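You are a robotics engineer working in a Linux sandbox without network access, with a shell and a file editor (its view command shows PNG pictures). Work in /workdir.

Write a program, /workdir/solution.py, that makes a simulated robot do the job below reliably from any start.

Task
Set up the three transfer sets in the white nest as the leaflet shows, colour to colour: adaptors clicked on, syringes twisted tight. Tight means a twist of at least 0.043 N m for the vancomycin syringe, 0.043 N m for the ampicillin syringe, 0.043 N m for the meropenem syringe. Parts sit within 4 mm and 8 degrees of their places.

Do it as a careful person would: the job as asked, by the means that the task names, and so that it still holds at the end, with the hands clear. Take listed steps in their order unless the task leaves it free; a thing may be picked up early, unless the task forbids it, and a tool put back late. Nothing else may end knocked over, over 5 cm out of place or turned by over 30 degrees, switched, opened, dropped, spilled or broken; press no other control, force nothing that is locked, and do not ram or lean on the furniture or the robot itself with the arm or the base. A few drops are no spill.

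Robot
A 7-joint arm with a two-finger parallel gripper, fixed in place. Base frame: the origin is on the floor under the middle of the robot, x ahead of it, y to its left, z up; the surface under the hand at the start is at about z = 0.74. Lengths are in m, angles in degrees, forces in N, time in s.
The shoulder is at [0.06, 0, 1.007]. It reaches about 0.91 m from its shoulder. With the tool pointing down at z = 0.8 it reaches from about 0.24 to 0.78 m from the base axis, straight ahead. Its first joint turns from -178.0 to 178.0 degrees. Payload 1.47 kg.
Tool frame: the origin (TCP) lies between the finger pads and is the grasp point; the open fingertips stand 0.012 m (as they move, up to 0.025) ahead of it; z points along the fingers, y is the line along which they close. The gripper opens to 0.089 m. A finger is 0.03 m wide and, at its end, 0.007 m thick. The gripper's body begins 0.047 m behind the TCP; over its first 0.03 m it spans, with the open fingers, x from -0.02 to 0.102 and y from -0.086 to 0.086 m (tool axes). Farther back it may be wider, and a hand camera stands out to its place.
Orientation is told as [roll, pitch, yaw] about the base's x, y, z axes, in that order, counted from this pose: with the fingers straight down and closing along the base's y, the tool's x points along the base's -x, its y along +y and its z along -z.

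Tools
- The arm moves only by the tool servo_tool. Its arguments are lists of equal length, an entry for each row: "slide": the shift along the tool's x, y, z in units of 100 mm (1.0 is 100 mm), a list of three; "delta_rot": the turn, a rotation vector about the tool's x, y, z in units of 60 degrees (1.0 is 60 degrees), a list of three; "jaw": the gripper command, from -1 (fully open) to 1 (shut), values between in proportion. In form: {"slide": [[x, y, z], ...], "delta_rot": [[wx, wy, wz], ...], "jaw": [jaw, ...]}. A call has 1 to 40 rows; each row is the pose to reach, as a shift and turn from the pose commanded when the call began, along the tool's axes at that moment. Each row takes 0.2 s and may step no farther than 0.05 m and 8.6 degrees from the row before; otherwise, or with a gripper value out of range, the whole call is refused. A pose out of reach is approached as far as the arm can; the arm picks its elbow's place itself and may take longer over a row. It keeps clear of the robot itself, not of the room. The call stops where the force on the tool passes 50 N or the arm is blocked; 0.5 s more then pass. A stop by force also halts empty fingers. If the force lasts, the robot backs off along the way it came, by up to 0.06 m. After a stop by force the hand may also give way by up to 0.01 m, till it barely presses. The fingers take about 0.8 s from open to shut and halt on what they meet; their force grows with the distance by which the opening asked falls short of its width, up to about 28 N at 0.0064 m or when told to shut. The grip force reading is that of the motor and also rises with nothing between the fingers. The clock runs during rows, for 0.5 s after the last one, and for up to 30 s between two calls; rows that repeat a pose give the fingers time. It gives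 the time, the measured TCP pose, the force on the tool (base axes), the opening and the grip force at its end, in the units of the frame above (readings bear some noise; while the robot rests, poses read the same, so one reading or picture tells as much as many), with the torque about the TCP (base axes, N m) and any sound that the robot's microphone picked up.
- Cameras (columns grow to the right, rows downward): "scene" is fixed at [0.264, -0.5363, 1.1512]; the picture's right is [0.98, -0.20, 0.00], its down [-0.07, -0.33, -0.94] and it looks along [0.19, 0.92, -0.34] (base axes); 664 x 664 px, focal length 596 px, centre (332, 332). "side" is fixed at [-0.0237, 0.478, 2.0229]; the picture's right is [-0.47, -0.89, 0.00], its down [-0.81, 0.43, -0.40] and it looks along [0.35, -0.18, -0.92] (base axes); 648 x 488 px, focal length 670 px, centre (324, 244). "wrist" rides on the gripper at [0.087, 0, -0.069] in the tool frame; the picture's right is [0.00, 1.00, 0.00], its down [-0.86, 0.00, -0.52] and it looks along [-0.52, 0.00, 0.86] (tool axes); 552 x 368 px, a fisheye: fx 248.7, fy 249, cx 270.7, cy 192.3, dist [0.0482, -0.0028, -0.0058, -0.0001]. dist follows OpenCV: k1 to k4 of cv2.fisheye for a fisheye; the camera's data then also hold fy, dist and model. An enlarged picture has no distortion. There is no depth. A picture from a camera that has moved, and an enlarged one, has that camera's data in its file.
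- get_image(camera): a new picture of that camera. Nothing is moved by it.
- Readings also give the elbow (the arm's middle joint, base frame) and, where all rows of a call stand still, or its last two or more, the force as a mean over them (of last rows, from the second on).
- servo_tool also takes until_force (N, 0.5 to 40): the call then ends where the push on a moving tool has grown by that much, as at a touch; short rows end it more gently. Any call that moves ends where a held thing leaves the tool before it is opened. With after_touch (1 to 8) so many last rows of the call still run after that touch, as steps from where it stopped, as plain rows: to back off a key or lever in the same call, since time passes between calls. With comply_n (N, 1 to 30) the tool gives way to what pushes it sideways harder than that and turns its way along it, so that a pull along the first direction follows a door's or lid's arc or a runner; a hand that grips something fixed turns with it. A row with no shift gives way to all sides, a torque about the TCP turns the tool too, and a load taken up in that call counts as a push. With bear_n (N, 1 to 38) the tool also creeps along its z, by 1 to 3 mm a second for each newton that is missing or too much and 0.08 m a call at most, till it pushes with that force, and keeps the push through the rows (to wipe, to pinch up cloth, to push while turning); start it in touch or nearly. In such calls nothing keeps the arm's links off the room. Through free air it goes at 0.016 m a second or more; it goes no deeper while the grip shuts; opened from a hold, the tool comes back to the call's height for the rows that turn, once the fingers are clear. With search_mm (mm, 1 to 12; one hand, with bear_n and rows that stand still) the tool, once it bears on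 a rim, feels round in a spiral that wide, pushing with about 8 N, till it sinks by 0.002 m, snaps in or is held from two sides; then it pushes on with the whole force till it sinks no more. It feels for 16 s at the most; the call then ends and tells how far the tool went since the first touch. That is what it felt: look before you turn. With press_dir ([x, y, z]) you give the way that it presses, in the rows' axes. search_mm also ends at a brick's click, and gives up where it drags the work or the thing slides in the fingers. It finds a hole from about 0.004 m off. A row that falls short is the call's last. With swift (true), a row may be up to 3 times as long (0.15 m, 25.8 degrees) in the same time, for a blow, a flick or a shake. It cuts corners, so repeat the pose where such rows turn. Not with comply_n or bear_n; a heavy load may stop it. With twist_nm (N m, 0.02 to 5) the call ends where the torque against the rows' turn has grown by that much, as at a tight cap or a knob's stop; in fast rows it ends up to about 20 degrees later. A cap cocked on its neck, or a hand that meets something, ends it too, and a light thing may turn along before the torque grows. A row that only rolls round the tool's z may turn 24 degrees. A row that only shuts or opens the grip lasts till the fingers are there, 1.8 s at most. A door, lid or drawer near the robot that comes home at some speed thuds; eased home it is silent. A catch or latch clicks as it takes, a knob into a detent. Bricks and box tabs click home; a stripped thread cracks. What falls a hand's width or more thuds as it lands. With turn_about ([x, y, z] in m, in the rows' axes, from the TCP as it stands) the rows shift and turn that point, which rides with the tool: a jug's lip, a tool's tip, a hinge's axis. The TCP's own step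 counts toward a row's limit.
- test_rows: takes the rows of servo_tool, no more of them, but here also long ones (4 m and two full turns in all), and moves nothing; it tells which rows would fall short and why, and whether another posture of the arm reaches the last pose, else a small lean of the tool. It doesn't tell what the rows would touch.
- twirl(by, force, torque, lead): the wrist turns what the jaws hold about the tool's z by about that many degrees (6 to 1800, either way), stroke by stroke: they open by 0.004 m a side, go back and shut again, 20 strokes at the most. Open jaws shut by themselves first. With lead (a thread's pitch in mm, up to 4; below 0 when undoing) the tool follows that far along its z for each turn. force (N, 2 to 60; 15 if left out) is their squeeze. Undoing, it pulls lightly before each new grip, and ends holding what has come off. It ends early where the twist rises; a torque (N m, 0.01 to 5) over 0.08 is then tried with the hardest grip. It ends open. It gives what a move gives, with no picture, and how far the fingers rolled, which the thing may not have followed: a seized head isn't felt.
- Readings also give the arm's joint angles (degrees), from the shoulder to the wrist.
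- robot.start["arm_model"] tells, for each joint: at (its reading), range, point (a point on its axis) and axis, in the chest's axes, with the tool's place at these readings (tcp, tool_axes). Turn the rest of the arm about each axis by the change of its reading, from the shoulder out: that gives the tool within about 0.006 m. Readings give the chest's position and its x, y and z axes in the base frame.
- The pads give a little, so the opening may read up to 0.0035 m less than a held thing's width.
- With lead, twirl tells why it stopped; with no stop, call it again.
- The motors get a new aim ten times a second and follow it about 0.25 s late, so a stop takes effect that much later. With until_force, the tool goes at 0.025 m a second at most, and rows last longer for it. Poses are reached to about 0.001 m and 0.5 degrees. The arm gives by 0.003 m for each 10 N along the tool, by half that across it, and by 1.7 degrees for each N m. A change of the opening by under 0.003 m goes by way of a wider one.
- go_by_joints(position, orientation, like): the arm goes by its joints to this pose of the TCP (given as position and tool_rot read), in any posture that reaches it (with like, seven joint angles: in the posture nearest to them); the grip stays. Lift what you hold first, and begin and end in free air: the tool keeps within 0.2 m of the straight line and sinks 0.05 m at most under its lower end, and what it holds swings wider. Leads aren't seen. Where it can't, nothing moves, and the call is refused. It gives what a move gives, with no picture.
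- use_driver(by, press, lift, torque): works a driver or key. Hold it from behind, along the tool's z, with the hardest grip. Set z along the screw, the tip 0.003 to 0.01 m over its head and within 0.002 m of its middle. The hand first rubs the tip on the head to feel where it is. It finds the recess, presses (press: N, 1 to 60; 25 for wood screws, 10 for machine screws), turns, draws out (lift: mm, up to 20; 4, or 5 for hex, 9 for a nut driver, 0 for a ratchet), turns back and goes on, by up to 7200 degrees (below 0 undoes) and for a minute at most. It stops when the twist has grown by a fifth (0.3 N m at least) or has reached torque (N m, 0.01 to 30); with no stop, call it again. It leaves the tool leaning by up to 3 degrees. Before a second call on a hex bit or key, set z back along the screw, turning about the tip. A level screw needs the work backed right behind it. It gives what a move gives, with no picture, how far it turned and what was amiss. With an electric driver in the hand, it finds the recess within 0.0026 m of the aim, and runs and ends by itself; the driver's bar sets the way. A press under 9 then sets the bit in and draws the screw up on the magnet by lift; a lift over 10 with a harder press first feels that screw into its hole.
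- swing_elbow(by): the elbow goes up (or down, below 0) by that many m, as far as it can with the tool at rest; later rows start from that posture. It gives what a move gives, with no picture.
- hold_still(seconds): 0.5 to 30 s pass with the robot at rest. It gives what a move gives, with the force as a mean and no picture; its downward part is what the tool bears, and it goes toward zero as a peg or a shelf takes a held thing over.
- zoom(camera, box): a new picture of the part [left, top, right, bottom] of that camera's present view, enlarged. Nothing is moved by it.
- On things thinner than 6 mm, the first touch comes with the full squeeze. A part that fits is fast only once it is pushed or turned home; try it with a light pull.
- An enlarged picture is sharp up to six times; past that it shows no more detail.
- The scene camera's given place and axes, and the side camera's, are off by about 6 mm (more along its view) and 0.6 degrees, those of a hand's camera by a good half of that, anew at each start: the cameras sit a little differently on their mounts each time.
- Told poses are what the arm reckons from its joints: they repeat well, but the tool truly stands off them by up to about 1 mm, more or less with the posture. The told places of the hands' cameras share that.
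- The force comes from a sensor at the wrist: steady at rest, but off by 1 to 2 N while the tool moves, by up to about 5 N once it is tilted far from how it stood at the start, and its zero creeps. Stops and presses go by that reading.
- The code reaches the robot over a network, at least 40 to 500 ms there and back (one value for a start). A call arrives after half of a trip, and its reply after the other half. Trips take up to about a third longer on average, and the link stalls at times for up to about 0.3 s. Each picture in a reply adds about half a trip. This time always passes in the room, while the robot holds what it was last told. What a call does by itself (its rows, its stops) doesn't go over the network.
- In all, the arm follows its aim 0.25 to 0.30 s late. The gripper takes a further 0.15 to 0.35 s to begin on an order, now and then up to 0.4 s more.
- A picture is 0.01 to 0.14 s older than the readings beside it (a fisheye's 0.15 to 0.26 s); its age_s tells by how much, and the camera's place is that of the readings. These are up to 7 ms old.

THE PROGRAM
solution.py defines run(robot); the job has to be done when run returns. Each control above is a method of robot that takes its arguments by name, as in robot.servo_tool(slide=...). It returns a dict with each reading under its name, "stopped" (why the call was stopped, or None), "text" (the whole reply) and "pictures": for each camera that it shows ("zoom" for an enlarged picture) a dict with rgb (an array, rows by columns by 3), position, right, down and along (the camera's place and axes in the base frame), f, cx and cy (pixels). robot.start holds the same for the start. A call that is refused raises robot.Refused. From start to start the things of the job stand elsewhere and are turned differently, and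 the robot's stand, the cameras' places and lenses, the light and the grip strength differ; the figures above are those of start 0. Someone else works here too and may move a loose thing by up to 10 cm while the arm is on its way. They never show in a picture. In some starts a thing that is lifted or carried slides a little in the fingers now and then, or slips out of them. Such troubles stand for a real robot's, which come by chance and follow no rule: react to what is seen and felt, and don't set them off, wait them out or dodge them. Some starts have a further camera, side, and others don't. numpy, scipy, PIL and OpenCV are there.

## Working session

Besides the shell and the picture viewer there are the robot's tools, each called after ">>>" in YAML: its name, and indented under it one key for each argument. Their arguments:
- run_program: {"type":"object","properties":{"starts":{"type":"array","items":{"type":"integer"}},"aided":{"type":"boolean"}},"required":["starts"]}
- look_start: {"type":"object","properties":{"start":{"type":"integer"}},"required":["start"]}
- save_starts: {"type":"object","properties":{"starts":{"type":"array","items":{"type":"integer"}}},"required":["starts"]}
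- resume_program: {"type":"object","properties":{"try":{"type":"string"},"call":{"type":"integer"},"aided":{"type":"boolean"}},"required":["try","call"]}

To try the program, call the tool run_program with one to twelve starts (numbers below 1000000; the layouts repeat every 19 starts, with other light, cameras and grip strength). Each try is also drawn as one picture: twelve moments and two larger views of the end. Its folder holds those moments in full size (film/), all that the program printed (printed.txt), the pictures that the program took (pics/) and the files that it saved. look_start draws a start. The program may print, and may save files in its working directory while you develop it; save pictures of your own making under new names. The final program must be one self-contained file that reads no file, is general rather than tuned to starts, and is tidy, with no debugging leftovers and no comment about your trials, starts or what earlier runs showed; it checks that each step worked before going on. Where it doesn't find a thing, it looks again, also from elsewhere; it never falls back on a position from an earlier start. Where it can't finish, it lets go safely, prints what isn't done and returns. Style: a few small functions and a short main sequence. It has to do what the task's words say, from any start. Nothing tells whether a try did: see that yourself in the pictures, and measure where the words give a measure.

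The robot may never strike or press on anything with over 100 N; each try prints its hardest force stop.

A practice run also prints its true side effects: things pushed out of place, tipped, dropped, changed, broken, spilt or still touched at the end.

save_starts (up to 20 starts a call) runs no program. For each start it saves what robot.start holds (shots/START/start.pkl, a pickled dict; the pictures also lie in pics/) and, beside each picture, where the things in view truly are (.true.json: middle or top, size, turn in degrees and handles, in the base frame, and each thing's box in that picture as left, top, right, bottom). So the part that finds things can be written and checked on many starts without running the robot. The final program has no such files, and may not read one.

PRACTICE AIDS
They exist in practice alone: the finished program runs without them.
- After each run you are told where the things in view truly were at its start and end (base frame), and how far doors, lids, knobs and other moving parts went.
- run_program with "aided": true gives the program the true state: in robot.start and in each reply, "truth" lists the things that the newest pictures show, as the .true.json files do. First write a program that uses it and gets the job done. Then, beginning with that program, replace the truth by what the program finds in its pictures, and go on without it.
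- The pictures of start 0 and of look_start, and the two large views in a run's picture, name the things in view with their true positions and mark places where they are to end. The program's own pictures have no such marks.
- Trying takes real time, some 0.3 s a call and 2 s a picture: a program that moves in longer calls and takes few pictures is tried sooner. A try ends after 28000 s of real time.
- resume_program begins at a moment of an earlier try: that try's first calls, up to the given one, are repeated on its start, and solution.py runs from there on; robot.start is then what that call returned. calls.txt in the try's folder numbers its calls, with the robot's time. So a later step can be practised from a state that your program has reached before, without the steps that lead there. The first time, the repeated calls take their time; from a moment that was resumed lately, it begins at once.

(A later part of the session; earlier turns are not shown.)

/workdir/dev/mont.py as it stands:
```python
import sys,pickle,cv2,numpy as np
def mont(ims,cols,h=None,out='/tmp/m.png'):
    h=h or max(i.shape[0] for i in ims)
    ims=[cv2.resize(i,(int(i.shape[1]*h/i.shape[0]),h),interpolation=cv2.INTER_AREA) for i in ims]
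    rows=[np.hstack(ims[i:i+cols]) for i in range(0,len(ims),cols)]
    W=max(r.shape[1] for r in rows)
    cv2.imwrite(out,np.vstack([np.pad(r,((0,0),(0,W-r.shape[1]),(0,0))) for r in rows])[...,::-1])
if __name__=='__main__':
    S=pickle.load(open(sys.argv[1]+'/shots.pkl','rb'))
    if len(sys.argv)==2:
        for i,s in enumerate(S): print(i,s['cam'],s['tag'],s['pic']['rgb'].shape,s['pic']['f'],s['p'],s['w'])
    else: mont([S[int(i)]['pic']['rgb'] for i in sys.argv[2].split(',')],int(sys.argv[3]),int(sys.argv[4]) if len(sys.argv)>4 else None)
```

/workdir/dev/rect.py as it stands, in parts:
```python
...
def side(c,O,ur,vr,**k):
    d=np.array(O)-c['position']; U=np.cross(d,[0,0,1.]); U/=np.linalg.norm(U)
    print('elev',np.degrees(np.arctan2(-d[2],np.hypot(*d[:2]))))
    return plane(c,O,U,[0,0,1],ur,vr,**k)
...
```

>>> run_program:
  starts: [7,29,36]
  aided: true

```text
start 7: the program ran to its end; ended at 2 s after 6 calls; force stops 0; side effects: none; picture: runs/015_start7/film.png
truly, at the start (base frame, m): vial nest middle [0.603, 0.088, 0.755], turned -71.0 degrees; open vancomycin vial middle [0.715, 0.166, 0.776], turned -47.0 degrees; open ampicillin vial middle [0.668, 0.213, 0.776], turned 133.0 degrees; open meropenem vial middle [0.355, 0.482, 0.776], turned 16.0 degrees; blue vial adaptor middle [0.504, 0.502, 0.758], turned 144.0 degrees; vancomycin syringe middle [0.473, 0.55, 0.797], turned 67.0 degrees; green vial adaptor middle [0.453, 0.171, 0.761], turned -129.0 degrees; ampicillin syringe middle [0.204, 0.353, 0.797], turned 69.0 degrees; red vial adaptor middle [0.329, 0.293, 0.764], turned 13.0 degrees; meropenem syringe middle [0.274, 0.406, 0.797], turned 106.0 degrees; transfer set board middle [0.421,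 0.315, 0.763], turned -45.0 degrees; transfer batch leaflet middle [0.756, 0.332, 0.873], turned -45.0 degrees
truly, at the end (base frame, m): vial nest middle [0.603, 0.088, 0.755], turned -71.0 degrees; open vancomycin vial middle [0.715, 0.166, 0.776], turned -47.0 degrees; open ampicillin vial middle [0.668, 0.213, 0.776], turned 133.0 degrees; open meropenem vial middle [0.355, 0.482, 0.776], turned 16.0 degrees; blue vial adaptor middle [0.504, 0.502, 0.758], turned 144.0 degrees; vancomycin syringe middle [0.473, 0.55, 0.797], turned 67.0 degrees; green vial adaptor middle [0.453, 0.171, 0.761], turned -129.0 degrees; ampicillin syringe middle [0.204, 0.353, 0.797], turned 69.0 degrees; red vial adaptor middle [0.329, 0.293, 0.764], turned 13.0 degrees; meropenem syringe middle [0.274, 0.406, 0.797], turned 106.0 degrees; transfer set board middle [0.421, 0.315, 0.763], turned -45.0 degrees; transfer batch leaflet middle [0.756, 0.332, 0.873], turned -45.0 degrees
1798043534.5819 1798043540.4266086

start 29: the program ran to its end; ended at 2 s after 6 calls; force stops 0; side effects: none; picture: runs/015_start29/film.png
truly, at the start (base frame, m): vial nest middle [0.565, 0.086, 0.755], turned -104.0 degrees; open vancomycin vial middle [0.444, 0.116, 0.776], turned 109.0 degrees; open ampicillin vial middle [0.549, 0.498, 0.78], turned 106.0 degrees; open meropenem vial middle [0.383, 0.367, 0.776], turned -89.0 degrees; blue vial adaptor middle [0.435, 0.366, 0.764], turned 168.0 degrees; vancomycin syringe middle [0.561, 0.436, 0.803], turned -4.0 degrees; green vial adaptor middle [0.408, 0.463, 0.762], turned -9.0 degrees; ampicillin syringe middle [0.406, 0.31, 0.797], turned -66.0 degrees; red vial adaptor middle [0.638, 0.41, 0.758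], turned -51.0 degrees; meropenem syringe middle [0.433, 0.517, 0.797], turned 37.0 degrees
truly, at the end (base frame, m): vial nest middle [0.565, 0.086, 0.755], turned -104.0 degrees; open vancomycin vial middle [0.444, 0.116, 0.776], turned 109.0 degrees; open ampicillin vial middle [0.549, 0.498, 0.78], turned 106.0 degrees; open meropenem vial middle [0.383, 0.367, 0.776], turned -89.0 degrees; blue vial adaptor middle [0.435, 0.366, 0.764], turned 168.0 degrees; vancomycin syringe middle [0.561, 0.436, 0.803], turned -4.0 degrees; green vial adaptor middle [0.408, 0.463, 0.762], turned -9.0 degrees; ampicillin syringe middle [0.406, 0.31, 0.797], turned -66.0 degrees; red vial adaptor middle [0.638, 0.41, 0.758], turned -51.0 degrees; meropenem syringe middle [0.433, 0.517, 0.797], turned 37.0 degrees
1798043535.0171726 1798043541.2982476

start 36: the program ran to its end; ended at 2 s after 7 calls; force stops 0; side effects: none; picture: runs/015_start36/film.png
truly, at the start (base frame, m): vial nest middle [0.522, -0.001, 0.755], turned 97.0 degrees; open vancomycin vial middle [0.361, 0.373, 0.776], turned -45.0 degrees; open ampicillin vial middle [0.404, 0.23, 0.78], turned 59.0 degrees; open meropenem vial middle [0.601, 0.159, 0.761], turned -169.0 degrees; blue vial adaptor middle [0.414, 0.471, 0.758], turned 2.0 degrees; vancomycin syringe middle [0.619, 0.076, 0.797], turned 159.0 degrees; green vial adaptor middle [0.415, 0.153, 0.758], turned -98.0 degrees; ampicillin syringe middle [0.408, 0.091, 0.797], turned -11.0 degrees; red vial adaptor middle [0.586, 0.486, 0.758], turned -105.0 degrees; meropenem syringe middle [0.491, 0.335, 0.803], turned -173.0 degrees; transfer set board middle [0.52, 0.326, 0.763], turned -90.0 degrees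; transfer batch leaflet middle [0.77, 0.1, 0.873], turned -90.0 degrees
truly, at the end (base frame, m): vial nest middle [0.522, -0.001, 0.755], turned 97.0 degrees; open vancomycin vial middle [0.361, 0.373, 0.776], turned -45.0 degrees; open ampicillin vial middle [0.404, 0.23, 0.78], turned 59.0 degrees; open meropenem vial middle [0.601, 0.159, 0.761], turned -169.0 degrees; blue vial adaptor middle [0.414, 0.471, 0.758], turned 2.0 degrees; vancomycin syringe middle [0.619, 0.076, 0.797], turned 159.0 degrees; green vial adaptor middle [0.415, 0.153, 0.758], turned -98.0 degrees; ampicillin syringe middle [0.408, 0.091, 0.797], turned -11.0 degrees; red vial adaptor middle [0.586, 0.486, 0.758], turned -105.0 degrees; meropenem syringe middle [0.491, 0.335, 0.803], turned -173.0 degrees; transfer set board middle [0.52, 0.326, 0.763], turned -90.0 degrees; transfer batch leaflet middle [0.77, 0.1, 0.873], turned -90.0 degrees
1798043534.412262 1798043540.78062
```

```bash
cd /workdir; for R in $(ls -d runs/* | tail -3); do echo $R; cat $R/printed.txt; python3 dev/mont.py $R; done;  python3 dev/mont.py runs/008_start2 15,16,17,23 4 420
```

```text
runs/015_start29
1798043535.0171726 1798043541.2982476
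0 scene open vancomycin vial (664, 664, 3) 6805.3 [0.1943 0.482  1.0655] 0.0888
1 scene blue vial adaptor (664, 664, 3) 5556.7 [0.1943 0.482  1.0655] 0.0888
2 scene vancomycin syringe (664, 664, 3) 4011.1 [0.1943 0.482  1.0655] 0.0888
runs/015_start36
1798043534.412262 1798043540.78062
0 scene open vancomycin vial (664, 664, 3) 4895.1 [0.4019 0.23   1.0336] 0.0889
1 scene open meropenem vial (664, 664, 3) 6730.7 [0.4019 0.23   1.0336] 0.0889
2 scene blue vial adaptor (664, 664, 3) 4705.0 [0.4019 0.23   1.0336] 0.0889
3 scene vancomycin syringe (664, 664, 3) 5048.1 [0.4019 0.23   1.0336] 0.0889
runs/015_start7
1798043534.5819 1798043540.4266086
0 scene open vancomycin vial (664, 664, 3) 4775.1 [0.4439 0.1309 1.0075] 0.0888
1 scene blue vial adaptor (664, 664, 3) 7162.6 [0.4439 0.1309 1.0075] 0.0888
2 scene vancomycin syringe (664, 664, 3) 5350.4 [0.4439 0.1309 1.0075] 0.0888
```

View /tmp/m.png

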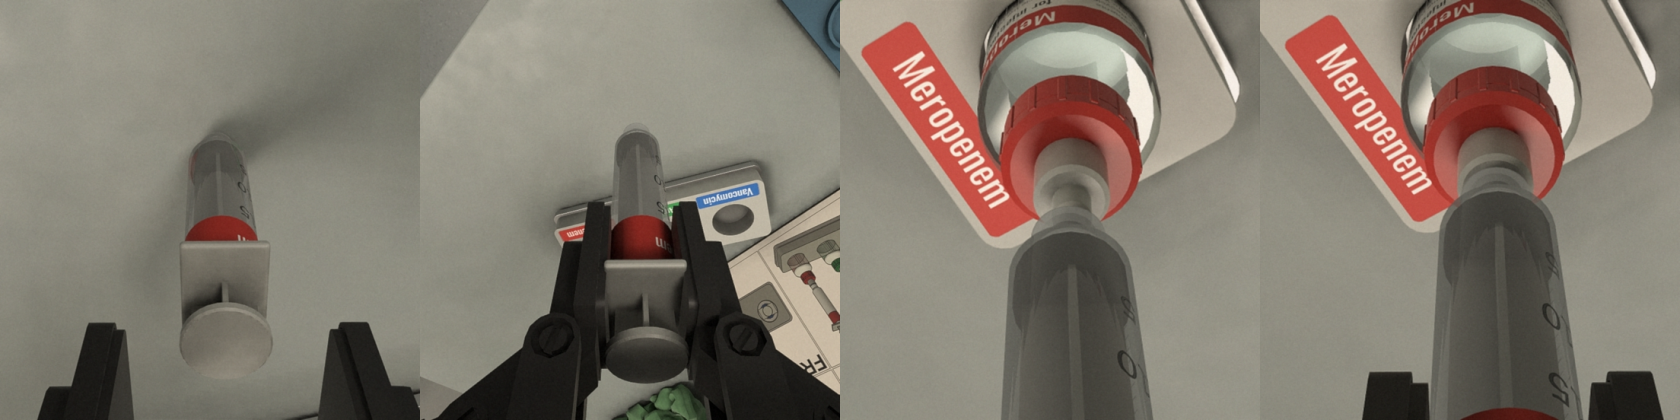

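```bash
cd /workdir/dev; cat > /tmp/r.py <<'EOF'
import sys; sys.path.insert(0,'/workdir/dev')
from rect import *
S=pickle.load(open('/workdir/runs/015_start7/shots.pkl','rb'))
S2=pickle.load(open('/workdir/runs/015_start29/shots.pkl','rb'))
mont([side(S[0]['pic'],[0.715,0.166,0.74],(-35,35),(-20,85),s=8),side(S[1]['pic'],[0.504,0.502,0.74],(-30,30),(-20,55),s=11),side(S[2]['pic'],[0.473,0.55,0.74],(-35,35),(-15,125),s=7),side(S2[2]['pic'],[0.561,0.436,0.746],(-35,35),(-15,125),s=7)],4)
EOF
python3 /tmp/r.py
```

```text
elev 24.54659440824582
elev 16.166753099120662
elev 15.390568418437743
elev 30.714122276535516
```

View /tmp/m.png

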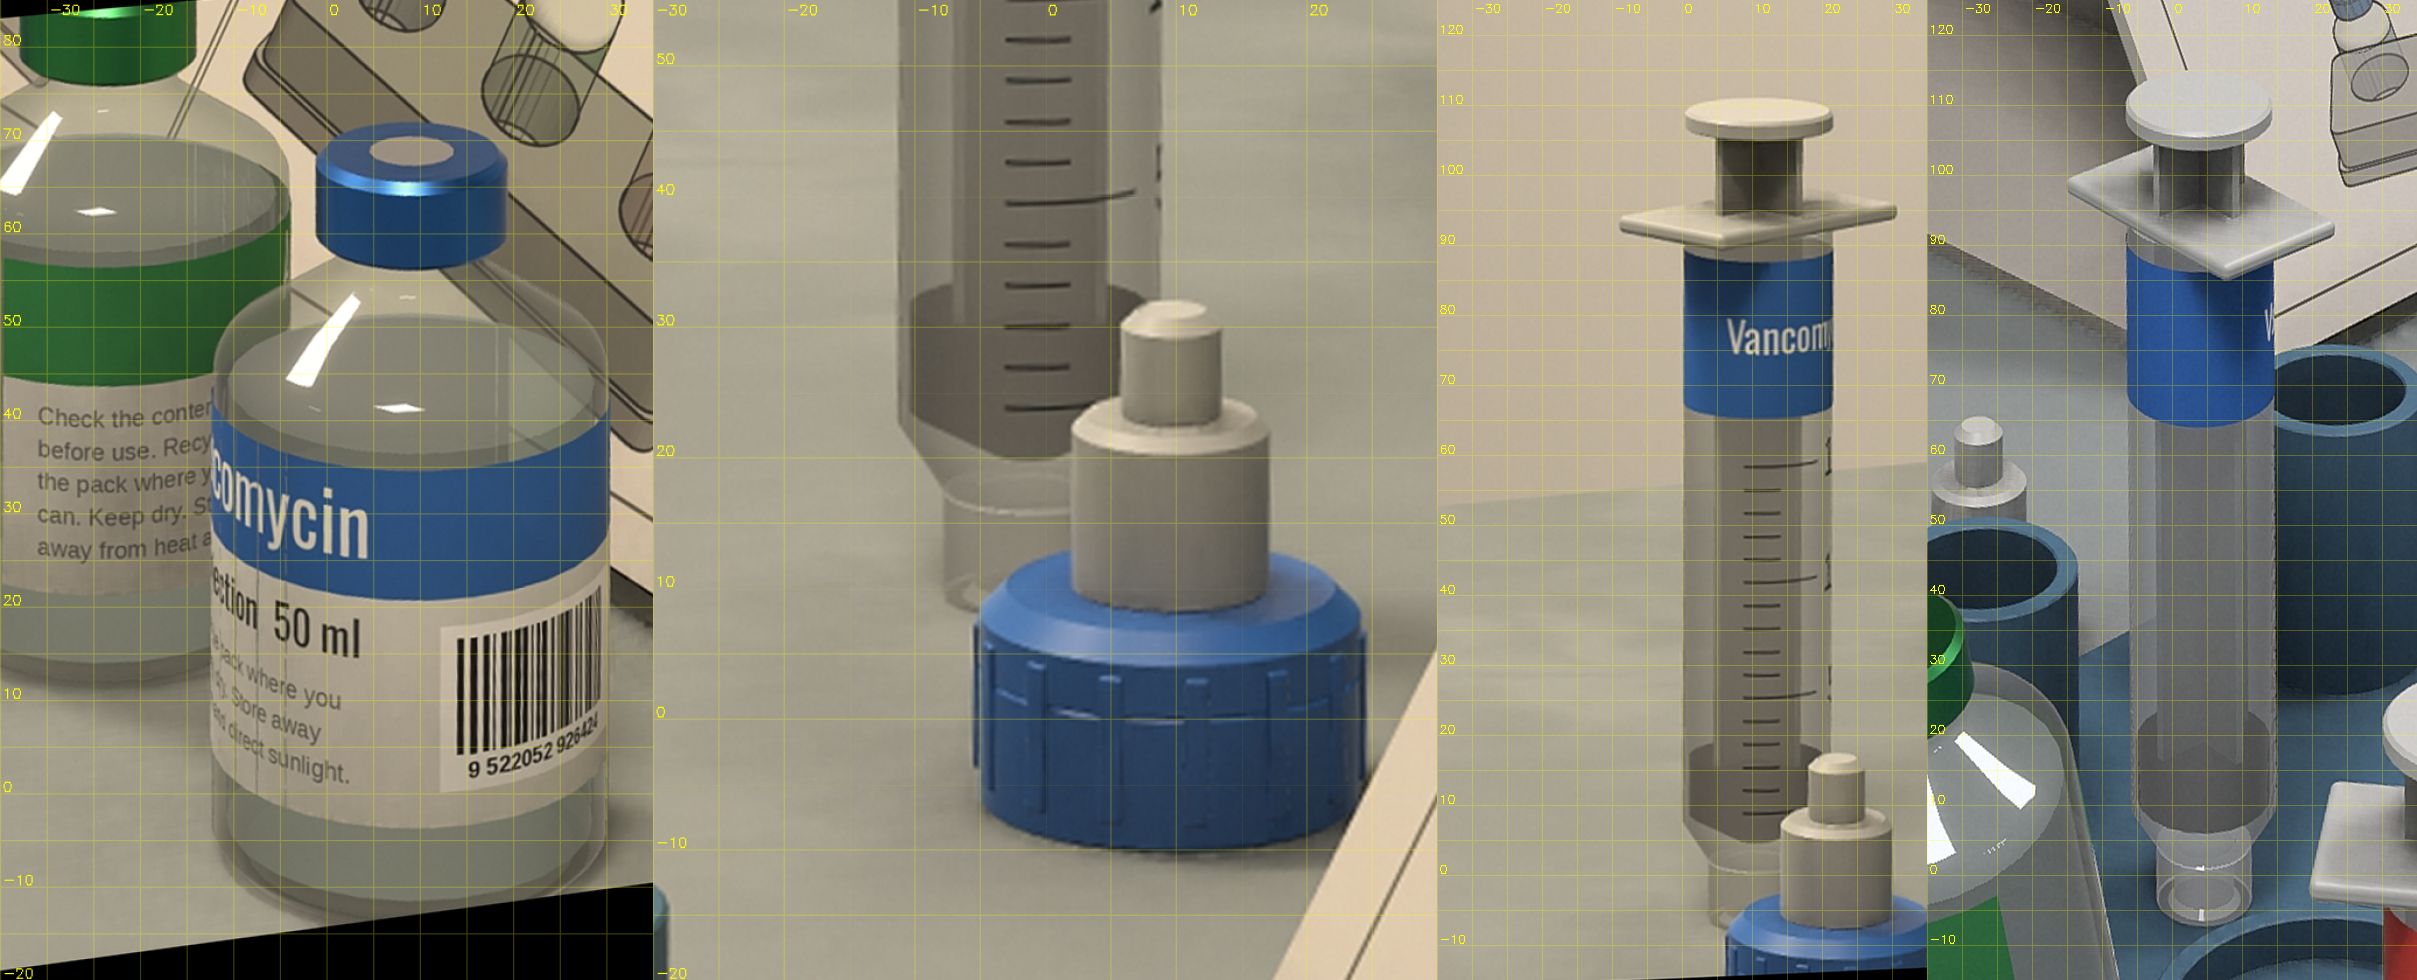

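```bash
cd /workdir; ls; ls dev runs; cat dev/base.py dev/aid.py dev/kin.py
```

```text
dev
pics
runs
shots
solution.py
start0
dev:
aid.py
base.py
e1.py
e2.py
e3.py
e4.py
e5.py
e6.py
e7.py
e8.py
kin.py
mont.py
rect.py

runs:
002_start0
004_start0
005_start0
006_start0
007_start0
008_start2
009_start2
010_start2
011_start2
012_start2
013_start2
014_start2
015_start29
015_start36
015_start7
import numpy as np, cv2, pickle, os
from scipy.spatial.transform import Rotation as Rot
DOWN=np.diag([-1.,1.,-1.])
def tool_R(rpy): return Rot.from_euler('xyz',rpy,degrees=True).as_matrix()@DOWN
def rpy_of(R): return Rot.from_matrix(R@DOWN).as_euler('xyz',degrees=True)
def yawR(yaw,pitch=0,roll=0): return tool_R([roll,pitch,yaw])
class Arm:
    def __init__(s,robot):
        s.r=robot; s.jaw=-1.; s.shots=[]; s.take(robot.hold_still(seconds=0.5),quiet=True); s.cams={c:robot.get_image(camera=c)['pictures'][c] for c in ('wrist','scene')}; s.p0,s.R0=s.p,s.R
    def take(s,rep,quiet=False,tag=''):
        s.last=rep
        if 'position' in rep:
            s.p=np.array(rep['position']); s.R=tool_R(rep['tool_rot']); s.q=rep['joint angles']; s.w=rep['gripper_width']
            if not quiet: print(tag,'|',rep['clock'],rep['position'],rep['tool_rot'],'F',rep['force'],'M',rep['moment'],'w',rep['gripper_width'],rep['grasp_force'],'stop:',rep['stopped'],list(rep.get('pictures',{})),[l for l in rep['text'].split('\n') if l.split(':')[0] not in ('clock','position','tool_rot','force','moment','gripper_width','grasp_force','joint angles','elbow','chest position','chest axes') and "joints allow" not in l])
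        return rep
    def move(s,p=None,R=None,step=0.04,astep=8,hold=0,tag='move',quiet=False,**kw):
        p=s.p if p is None else np.array(p,float); R=s.R if R is None else R
        d=s.R.T@(p-s.p); w=Rot.from_matrix(s.R.T@R).as_rotvec(degrees=True)
        n=max(1,int(np.ceil(max(np.linalg.norm(d)/step,np.linalg.norm(w)/astep))))
        t=[min(1,(i+1)/n) for i in range(n+hold)]
        return s.take(s.r.servo_tool(slide=[(d*k*10).tolist() for k in t],delta_rot=[(w*k/60).tolist() for k in t],jaw=[s.jaw]*len(t),**kw),quiet,tag)
    def rows(s,sl,ro=None,tag='rows',**kw):
        ro=[[0,0,0]]*len(sl) if ro is None else ro
        return s.take(s.r.servo_tool(slide=(np.array(sl)*10).tolist(),delta_rot=(np.array(ro)/60).tolist(),jaw=[s.jaw]*len(sl),**kw),False,tag)
    def grip(s,j,n=1):
        s.jaw=j; return s.rows([[0,0,0]]*n,tag='grip %.2f'%j)
    def snap(s,cam='wrist',box=None,tag=''):
        rep=s.r.get_image(camera=cam) if box is None else s.r.zoom(camera=cam,box=[int(b) for b in box])
        pic=list(rep['pictures'].values())[0]
        s.shots.append(dict(pic=pic,p=s.p,R=s.R,w=s.w,cam=cam,tag=tag,box=box,truth=rep.get('truth')))
        return pic
    def zoom_at(s,cam,X,size,tag=''):
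        c=s.cams[cam]
        if cam=='wrist':
            R0=s.R0; p0=s.p0
            X=R0@(s.R.T@(np.array(X)-s.p))+p0
        v=np.array([c['right'],c['down'],c['along']])@(np.array(X)-c['position'])
        if cam=='wrist':
            th=np.arctan2(np.hypot(v[0],v[1]),v[2]); k=c['dist']; r=th*(1+k[0]*th**2+k[1]*th**4+k[2]*th**6+k[3]*th**8)
            u=np.array([c['cx'],c['cy']])+c['f']*r*v[:2]/np.hypot(v[0],v[1])
        else: u=np.array([c['cx'],c['cy']])+c['f']*v[:2]/v[2]
        h,w=c['rgb'].shape[:2]; a=c['f']*size/np.linalg.norm(v)/2; b=a*w/h
        return s.snap(cam,[max(0,u[0]-b),max(0,u[1]-a),min(w,u[0]+b),min(h,u[1]+a)],tag)
    def save(s): pickle.dump(s.shots,open('shots.pkl','wb'))
def truth(rep): return {t['name']:t for t in rep.get('truth',[])}
def jaw_for(w): return 1-2*w/0.0887
def where(a,name):
    a.snap('side',tag='look'); return np.array(truth({'truth':a.shots[-1]['truth']})[name]['centre'])
def where(a,name):
    for c in ('scene','wrist','side'):
        a.snap(c,tag='look'); T=truth({'truth':a.shots[-1]['truth']})
        if name in T: return np.array(T[name]['centre'])
def tell(a,*keys):
    a.snap('scene',tag='tell')
    for t in a.shots[-1]['truth']:
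        if any(k in t['name'] for k in keys): print('   TRUE',t['name'],t['centre'],t['yaw'],t['tilt'],t['foot_top_z'])
def pick(a,name,dz,yaw,opening,hover=0.93):
    c=where(a,name)
    a.move([a.p[0],a.p[1],max(hover,a.p[2])],quiet=True); a.jaw=jaw_for(opening)
    travel(a,[c[0],c[1],hover],yawR(yaw))
    a.move([c[0],c[1],c[2]+dz+0.05],yawR(yaw),hold=1,quiet=True)
    c=where(a,name); a.move([c[0],c[1],c[2]+dz+0.05],yawR(yaw),hold=1,quiet=True)
    a.zoom_at('wrist',c,0.08,'pre')
    a.move([c[0],c[1],c[2]+dz],yawR(yaw),step=0.02,hold=1)
    a.grip(1)
    a.move([a.p[0],a.p[1],hover+0.03],hold=1)
    a.zoom_at('wrist',a.p-[0,0,dz],0.09,'held')
class Kin:
    def __init__(s,start):
        m=start['arm_model']; s.at=np.radians(m['at']); s.lim=np.radians(m['range']); s.pt=np.array(m['point'])+start['chest position']; s.ax=np.array(m['axis']); s.ax/=np.linalg.norm(s.ax,axis=1)[:,None]
        s.tcp=np.array(m['tcp'])+start['chest position']; s.R=tool_R(start['tool_rot'])
    def fk(s,q):
        n=len(q); R=np.tile(np.eye(3),(n,1,1)); t=np.zeros((n,3)); P=[];A=[]
        for i in range(7):
            P.append(R@s.pt[i]+t); A.append(R@s.ax[i])
            R=R@Rot.from_rotvec((q[:,i]-s.at[i])[:,None]*s.ax[i]).as_matrix(); t=P[-1]-R@s.pt[i]
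        return R@s.tcp+t,R@s.R,np.stack(P,1),np.stack(A,1)
    def ik(s,p,R,it=30):
        p=np.atleast_2d(p); R=R.reshape(-1,3,3); az=np.arctan2(p[:,1],p[:,0]-0.06)
        q=np.tile(np.radians([0,15,0,100,0,65,0.]),(len(p),1)); q[:,0]=az
        q[:,6]=(az-np.arctan2(R[:,0,1]*-1,R[:,1,1]))%(2*np.pi)-np.pi
        free=[0,1,3,4,5,6]
        for _ in range(it):
            tp,tR,P,A=s.fk(q); e=np.c_[p-tp,0.3*Rot.from_matrix(R@tR.transpose(0,2,1)).as_rotvec()]
            J=np.concatenate([np.cross(A,tp[:,None]-P),0.3*A],2)[:,free]
            d=np.linalg.solve(J@J.transpose(0,2,1)+1e-4*np.eye(6),J@e[...,None])[...,0]
            q[:,free]+=d/np.maximum(1,np.abs(d).max(1)/0.4)[:,None]
        return np.degrees(q),np.linalg.norm(e,axis=1)
def byj(a,kin,p,R):
    q,e=kin.ik(np.array(p),R); print('ik',q.round(1),e.round(4))
    r=a.take(a.r.go_by_joints(position=list(map(float,p)),orientation=rpy_of(R).tolist(),like=q[0].tolist()),tag='byj'); print(a.q)
def wrap(x): return (x+np.pi)%(2*np.pi)-np.pi
def polar(p,R):
    az=np.arctan2(p[1],p[0]-0.06); L=Rot.from_euler('z',-az).as_matrix()@R
    tilt=Rot.align_vectors([L[:,2]],[[0,0,-1.]])[0]; x=tilt.inv().apply(L[:,0])
    return np.r_[az,np.hypot(p[0]-0.06,p[1]),p[2],tilt.as_rotvec()[:2],np.arctan2(x[1],x[0])]
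def unpolar(c):
    R=Rot.from_euler('z',c[0])*Rot.from_rotvec([c[3],c[4],0])*Rot.from_euler('z',c[5])
    return np.array([0.06+c[1]*np.cos(c[0]),c[1]*np.sin(c[0]),c[2]]),R.as_matrix()@np.diag([1.,-1,-1])
def travel(a,p,R,tag='travel'):
    c0,c1=polar(a.p,a.R),polar(np.array(p),R); d=c1-c0
    n=int(np.ceil(max((abs(d[0])*max(c0[1],c1[1])+np.hypot(d[1],d[2]))/0.045,(abs(d[0]+d[5])+np.hypot(d[3],d[4]))/0.135,1)))
    W=[unpolar(c0+d*(i+1)/n) for i in range(n)]; W+=W[-1:]
    for k in range(0,len(W),20):
        a.take(a.r.servo_tool(slide=[(a.R.T@(p-a.p)*10).tolist() for p,R in W[k:k+20]],delta_rot=[(Rot.from_matrix(a.R.T@R).as_rotvec(degrees=True)/60).tolist() for p,R in W[k:k+20]],jaw=[a.jaw]*len(W[k:k+20])),True)
    print(tag,a.p,a.q,a.last['stopped'])
```

```bash
cd /workdir; cat dev/rect.py dev/mont.py; cat dev/e8.py; python3 -c "
import json
print(json.dumps(json.load(open('shots/0/pics/000_scene.true.json')))[:3500])"; ls shots/0/pics
```

```text
import pickle,cv2,numpy as np
from mont import mont
def proj(c,X):
    v=(X-c['position'])@np.array([c['right'],c['down'],c['along']]).T
    if c.get('model')=='fisheye':
        rr=np.hypot(v[...,0],v[...,1]); th=np.arctan2(rr,v[...,2]); k=c['dist']; r=th*(1+k[0]*th**2+k[1]*th**4+k[2]*th**6+k[3]*th**8)
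        return np.array([c['cx'],c['cy']])+v[...,:2]*(r/rr)[...,None]*[c['f'],c['fy']]
    return np.array([c['cx'],c['cy']])+c['f']*v[...,:2]/v[...,2:]
def plane(c,O,U,V,ur,vr,s=8,g=5):
    u=np.arange(ur[0]*s,ur[1]*s)/s; v=np.arange(vr[1]*s,vr[0]*s,-1)/s
    X=np.array(O)+(u[None,:,None]*np.array(U)+v[:,None,None]*np.array(V))/1000
    p=proj(c,X).astype(np.float32)-0.5
    im=cv2.remap(c['rgb'],p[...,0],p[...,1],cv2.INTER_CUBIC); o=im.copy()
    for a in range(ur[0],ur[1]):
        if a%g==0: cv2.line(o,((a-ur[0])*s,0),((a-ur[0])*s,9999),(255,255,0),1)
        if a%(2*g)==0: cv2.putText(im,str(a),((a-ur[0])*s+2,12),0,0.4,(255,255,0)); cv2.putText(o,str(a),((a-ur[0])*s+2,12),0,0.4,(255,255,0))
    for a in range(vr[0],vr[1]):
        if a%g==0: cv2.line(o,(0,(vr[1]-a)*s),(9999,(vr[1]-a)*s),(255,255,0),1)
        if a%(2*g)==0: cv2.putText(im,str(a),(2,(vr[1]-a)*s-2),0,0.4,(255,255,0)); cv2.putText(o,str(a),(2,(vr[1]-a)*s-2),0,0.4,(255,255,0))
    return cv2.addWeighted(im,0.75,o,0.25,0)
def side(c,O,ur,vr,**k):
    d=np.array(O)-c['position']; U=np.cross(d,[0,0,1.]); U/=np.linalg.norm(U)
    print('elev',np.degrees(np.arctan2(-d[2],np.hypot(*d[:2]))))
    return plane(c,O,U,[0,0,1],ur,vr,**k)
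if __name__=='__main__':
    S=pickle.load(open('../runs/004_start0/shots.pkl','rb'))
    for i in (1,17,18): print({k:v for k,v in S[i]['pic'].items() if k!='rgb'},S[i]['box'])
    print({k:v for k,v in S[16]['pic'].items() if k!='rgb'})
    mont([side(S[13]['pic'],[0.429,0.159,0.74],(-30,45),(-25,100),s=7),side(S[14]['pic'],[0.333,0.262,0.74],(-25,35),(-25,100),s=7),side(S[15]['pic'],[0.464,0.314,0.746],(-25,35),(-15,125),s=6)],3)
import sys,pickle,cv2,numpy as np
def mont(ims,cols,h=None,out='/tmp/m.png'):
    h=h or max(i.shape[0] for i in ims)
    ims=[cv2.resize(i,(int(i.shape[1]*h/i.shape[0]),h),interpolation=cv2.INTER_AREA) for i in ims]
    rows=[np.hstack(ims[i:i+cols]) for i in range(0,len(ims),cols)]
    W=max(r.shape[1] for r in rows)
    cv2.imwrite(out,np.vstack([np.pad(r,((0,0),(0,W-r.shape[1]),(0,0))) for r in rows])[...,::-1])
if __name__=='__main__':
    S=pickle.load(open(sys.argv[1]+'/shots.pkl','rb'))
    if len(sys.argv)==2:
        for i,s in enumerate(S): print(i,s['cam'],s['tag'],s['pic']['rgb'].shape,s['pic']['f'],s['p'],s['w'])
    else: mont([S[int(i)]['pic']['rgb'] for i in sys.argv[2].split(',')],int(sys.argv[3]),int(sys.argv[4]) if len(sys.argv)>4 else None)
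import time
def run(robot):
    t0=time.time(); a=Arm(robot); kin=Kin(robot.start); T=truth(robot.start)
    try:
        for n,t in T.items():
            if any(k in n for k in ('syringe','adaptor','open')) and ('vanco' in n or 'blue' in n or t['tilt']>30): a.zoom_at('scene',np.array(t['centre']),0.14 if 'syr' in n else 0.1,n)
        print(t0,time.time())
    finally: a.save()
{"time_s": 0.0, "things": [{"name": "vial nest", "centre": [0.468, 0.022, 0.755], "size": [0.23, 0.084, 0.031], "yaw": -176.0, "tilt": 0, "foot_top_z": [0.74, 0.771], "box": [295, 437, 504, 527]}, {"name": "open vancomycin vial", "centre": [0.429, 0.159, 0.776], "size": [0.042, 0.042, 0.073], "yaw": -133.0, "tilt": 0, "foot_top_z": [0.74, 0.813], "box": [324, 383, 355, 442]}, {"name": "open ampicillin vial", "centre": [0.428, 0.531, 0.776], "size": [0.042, 0.042, 0.073], "yaw": -113.0, "tilt": 0, "foot_top_z": [0.74, 0.813], "box": [285, 303, 307, 344]}, {"name": "open meropenem vial", "centre": [0.551, 0.163, 0.776], "size": [0.042, 0.042, 0.073], "yaw": -167.0, "tilt": 0, "foot_top_z": [0.74, 0.813], "box": [409, 374, 441, 431]}, {"name": "blue vial adaptor", "centre": [0.333, 0.262, 0.758], "size": [0.029, 0.029, 0.037], "yaw": -158.0, "tilt": 0, "foot_top_z": [0.74, 0.777], "box": [251, 385, 271, 413]}, {"name": "vancomycin syringe", "centre": [0.625, 0.53, 0.797], "size": [0.036, 0.021, 0.114], "yaw": 11.0, "tilt": 0, "foot_top_z": [0.74, 0.854], "box": [386, 276, 407, 325]}, {"name": "green vial adaptor", "centre": [0.422, 0.423, 0.764], "size": [0.029, 0.029, 0.037], "yaw": 21.0, "tilt": 0, "foot_top_z": [0.746, 0.783], "box": [294, 339, 311, 362]}, {"name": "ampicillin syringe", "centre": [0.717, 0.473, 0.797], "size": [0.036, 0.021, 0.114], "yaw": -167.0, "tilt": 0, "foot_top_z": [0.74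, 0.854], "box": [441, 281, 463, 341]}, {"name": "red vial adaptor", "centre": [0.634, 0.315, 0.761], "size": [0.029, 0.029, 0.037], "yaw": 115.0, "tilt": 14, "foot_top_z": [0.739, 0.784], "box": [428, 353, 447, 378]}, {"name": "meropenem syringe", "centre": [0.464, 0.314, 0.803], "size": [0.036, 0.021, 0.114], "yaw": -169.0, "tilt": 0, "foot_top_z": [0.746, 0.86], "box": [326, 312, 353, 384]}]}
000_scene.json
000_scene.png
000_scene.true.json
000_side.json
000_side.png
000_side.true.json
000_wrist.json
000_wrist.png
000_wrist.true.json
```

View /workdir/start0/pics/000_scene.png

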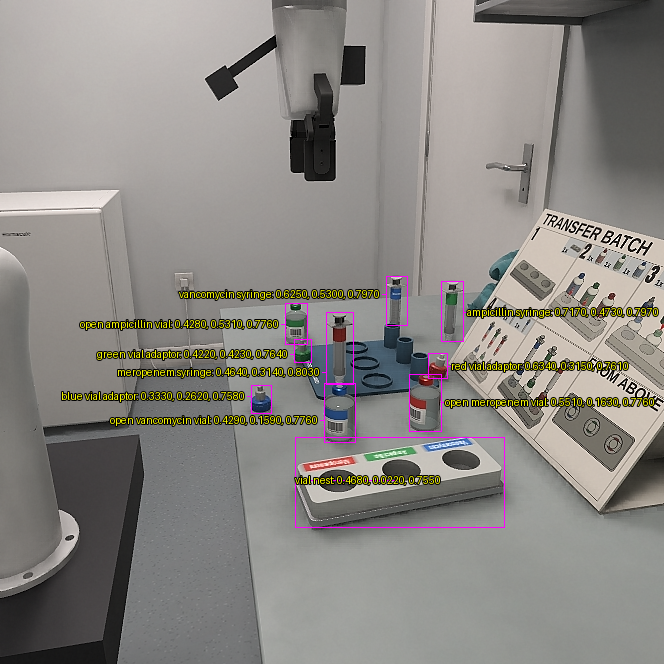

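```bash
cd /workdir; cat > dev/lay.py <<'E'
import pickle,json,glob,numpy as np,cv2
from mont import mont
ims=[]
for s in range(19):
    st=pickle.load(open(f'/workdir/shots/{s}/start.pkl','rb'))
    ims.append(st['pictures']['scene']['rgb'][130:600])
    T={}
    for f in glob.glob(f'/workdir/shots/{s}/pics/*.true.json'):
        for t in json.load(open(f))['things']: T[t['name']]=t
    c=st['pictures']['scene']
    print(s,len(T),'cam',np.round(c['position'],2),np.round(c['along'],2),int(c['f']),'tcp',st['position'],st['tool_rot'][2], 'side' in st['pictures'])
    print('   ',' '.join(f"{n.split()[-2][:3]}{n.split()[-1][:1]}({np.degrees(np.arctan2(t['centre'][1],t['centre'][0]-.06)):.0f},{np.hypot(t['centre'][1],t['centre'][0]-.06):.2f}{',t%d'%t['tilt'] if t['tilt']>2 else ''})" for n,t in T.items()))
mont(ims,5,260)
E
cd dev; python3 lay.py
```

```text
0 10 cam [ 0.26 -0.54  1.15] [ 0.19  0.92 -0.34] 595 tcp [0.3901, 0.1286, 1.0972] 0.0 True
    vian(3,0.41) vanv(23,0.40) ampv(55,0.65) merv(18,0.52) viaa(44,0.38) vans(43,0.77) viaa(49,0.56) amps(36,0.81) viaa(29,0.65,t14) mers(38,0.51)
1 10 cam [ 0.77 -0.62  1.18] [-0.22  0.9  -0.38] 713 tcp [0.4392, -0.1456, 1.0401] -0.1 True
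    vian(1,0.67) vanv(20,0.37) ampv(10,0.52) merv(39,0.38) viaa(46,0.58) vans(12,0.40) viaa(39,0.71) amps(50,0.53) viaa(-2,0.47) mers(40,0.59)
2 11 cam [ 0.14 -1.17  1.41] [ 0.25  0.86 -0.44] 912 tcp [0.3904, 0.0275, 1.0879] 0.0 True
    vian(-32,0.59) vanv(27,0.41) ampv(7,0.69) merv(-16,0.45) viaa(22,0.35) vans(-1,0.58) viaa(1,0.50) amps(25,0.50) viaa(8,0.41) mers(-29,0.39) setb(3,0.46)
3 10 cam [-0.54  0.64  1.12] [ 0.94 -0.23 -0.27] 601 tcp [0.4745, 0.0922, 0.9906] 0.0 True
    vian(43,0.59) vanv(73,0.84) ampv(64,0.68,t13) merv(81,0.76,t10) viaa(78,0.43) vans(58,0.66) viaa(88,0.54) amps(64,0.40) viaa(62,0.47) mers(76,0.53)
4 11 cam [ 0.47 -0.65  1.1 ] [ 0.01  0.97 -0.24] 565 tcp [0.2254, 0.3961, 1.0449] 0.0 True
    vian(5,0.58) vanv(49,0.34) ampv(65,0.43) merv(41,0.43) viaa(45,0.59) vans(15,0.37) viaa(60,0.60) amps(49,0.66) viaa(19,0.62) mers(57,0.40) setb(41,0.48)
5 10 cam [ 0.7  -0.56  1.17] [-0.22  0.91 -0.35] 661 tcp [0.3814, -0.0881, 1.085] 0.0 True
    vian(9,0.51) vanv(24,0.36) ampv(61,0.48) merv(64,0.39) viaa(43,0.44) vans(23,0.64) viaa(45,0.68) amps(39,0.33) viaa(16,0.64) mers(58,0.61)
6 11 cam [ 0.49 -0.24  1.24] [-0.24  0.86 -0.44] 658 tcp [-0.022, 0.4762, 1.0102] 0.0 True
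    vian(48,0.55) vanv(76,0.61) ampv(61,0.51) merv(90,0.78) viaa(71,0.50) vans(70,0.58) viaa(62,0.65) amps(81,0.54) viaa(82,0.67) mers(69,0.67) setb(77,0.68)
7 12 cam [ 0.88 -0.48  1.05] [-0.49  0.85 -0.19] 668 tcp [0.4439, 0.1309, 1.0075] 0.0 True
    vian(9,0.55) vanv(14,0.68) ampv(19,0.64) merv(59,0.57) viaa(49,0.67) vans(53,0.69) viaa(24,0.43,t13) amps(68,0.38) viaa(47,0.40) mers(62,0.46) setb(41,0.48) batl(26,0.77)
8 10 cam [ 0.65 -0.71  1.18] [-0.04  0.94 -0.33] 746 tcp [0.4177, -0.1455, 1.0725] 0.0 True
    vian(7,0.52) vanv(34,0.33,t90) ampv(48,0.57) merv(49,0.45) viaa(22,0.53) vans(15,0.44) viaa(40,0.62) amps(5,0.72) viaa(-3,0.67) mers(38,0.45)
9 11 cam [ 1.28 -1.21  1.51] [-0.44  0.82 -0.37] 912 tcp [0.4583, -0.0662, 1.0154] 0.0 True
    vian(1,0.66) vanv(51,0.44) ampv(15,0.45) merv(33,0.53) viaa(49,0.70) vans(20,0.64) viaa(47,0.32) amps(38,0.62) viaa(8,0.48) mers(26,0.43) setb(29,0.50)
10 12 cam [0.03 0.99 1.12] [ 0.48 -0.83 -0.26] 912 tcp [0.3679, 0.1346, 1.0013] 0.0 True
    vian(10,0.51) vanv(17,0.40) ampv(46,0.70,t13) merv(49,0.49) viaa(44,0.52) vans(41,0.66) viaa(53,0.58,t16) amps(42,0.46) viaa(35,0.71) mers(54,0.64) setb(39,0.59) batl(9,0.71)
11 11 cam [0.97 0.16 1.21] [-0.83  0.36 -0.42] 640 tcp [-0.0384, 0.3696, 1.0518] 0.0 True
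    vian(46,0.57) vanv(81,0.37) ampv(88,0.71) merv(95,0.48) viaa(62,0.63) vans(95,0.54) viaa(59,0.47) amps(69,0.56) viaa(73,0.45) mers(96,0.60) setb(78,0.53)
12 10 cam [0.33 1.09 1.19] [ 0.15 -0.92 -0.37] 661 tcp [0.4538, -0.0915, 0.9997] 0.1 True
    vian(9,0.56) vanv(25,0.45) ampv(27,0.64,t9) merv(45,0.85) viaa(52,0.59) vans(27,0.57) viaa(49,0.76) amps(41,0.45) viaa(39,0.58) mers(45,0.50)
13 11 cam [ 0.89 -0.63  1.06] [-0.42  0.88 -0.2 ] 635 tcp [0.4444, 0.1298, 1.032] -0.1 True
    vian(0,0.63) vanv(38,0.48) ampv(49,0.50) merv(20,0.46) viaa(27,0.36) vans(47,0.58) viaa(35,0.67) amps(48,0.41) viaa(22,0.52) mers(30,0.65,t54) setb(30,0.50)
14 11 cam [ 0.95 -0.07  1.11] [-0.78  0.57 -0.26] 600 tcp [-0.0739, 0.3947, 1.0572] 0.0 True
    vian(47,0.64) vanv(98,0.41,t13) ampv(88,0.73) merv(69,0.35) viaa(50,0.40) vans(57,0.51) viaa(97,0.61) amps(87,0.34) viaa(69,0.60) mers(63,0.63) setb(82,0.47)
15 10 cam [0.27 0.8  1.26] [ 0.41 -0.79 -0.45] 722 tcp [0.4124, -0.1591, 1.0542] 0.1 True
    vian(-4,0.63) vanv(-4,0.54) ampv(-6,0.71) merv(33,0.56) viaa(2,0.54) vans(20,0.87) viaa(35,0.71) amps(5,0.56,t85) viaa(29,0.80) mers(26,0.53)
16 10 cam [ 0.63 -0.85  1.1 ] [-0.13  0.98 -0.18] 912 tcp [0.4559, -0.0804, 1.0132] 0.1 True
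    vian(16,0.56) vanv(39,0.52,t13) ampv(24,0.48) merv(65,0.45) viaa(33,0.59) vans(69,0.53) viaa(56,0.67) amps(27,0.39) viaa(62,0.64) mers(46,0.38)
17 10 cam [ 0.14 -0.59  1.06] [ 0.38  0.91 -0.18] 680 tcp [0.1782, 0.4995, 0.9994] 0.0 True
    vian(-0,0.46) vanv(51,0.48) ampv(34,0.41,t13) merv(16,0.56,t90) viaa(53,0.59) vans(8,0.56) viaa(23,0.39) amps(15,0.36) viaa(43,0.72) mers(38,0.55)
18 11 cam [-0.58  0.64  1.26] [ 0.88 -0.21 -0.44] 720 tcp [0.0391, 0.5155, 1.0528] 0.0 True
    vian(48,0.44) vanv(96,0.70) ampv(66,0.55) merv(99,0.59) viaa(63,0.41) vans(85,0.66) viaa(70,0.44) amps(80,0.79,t90) viaa(90,0.48) mers(94,0.52) setb(83,0.60)
```

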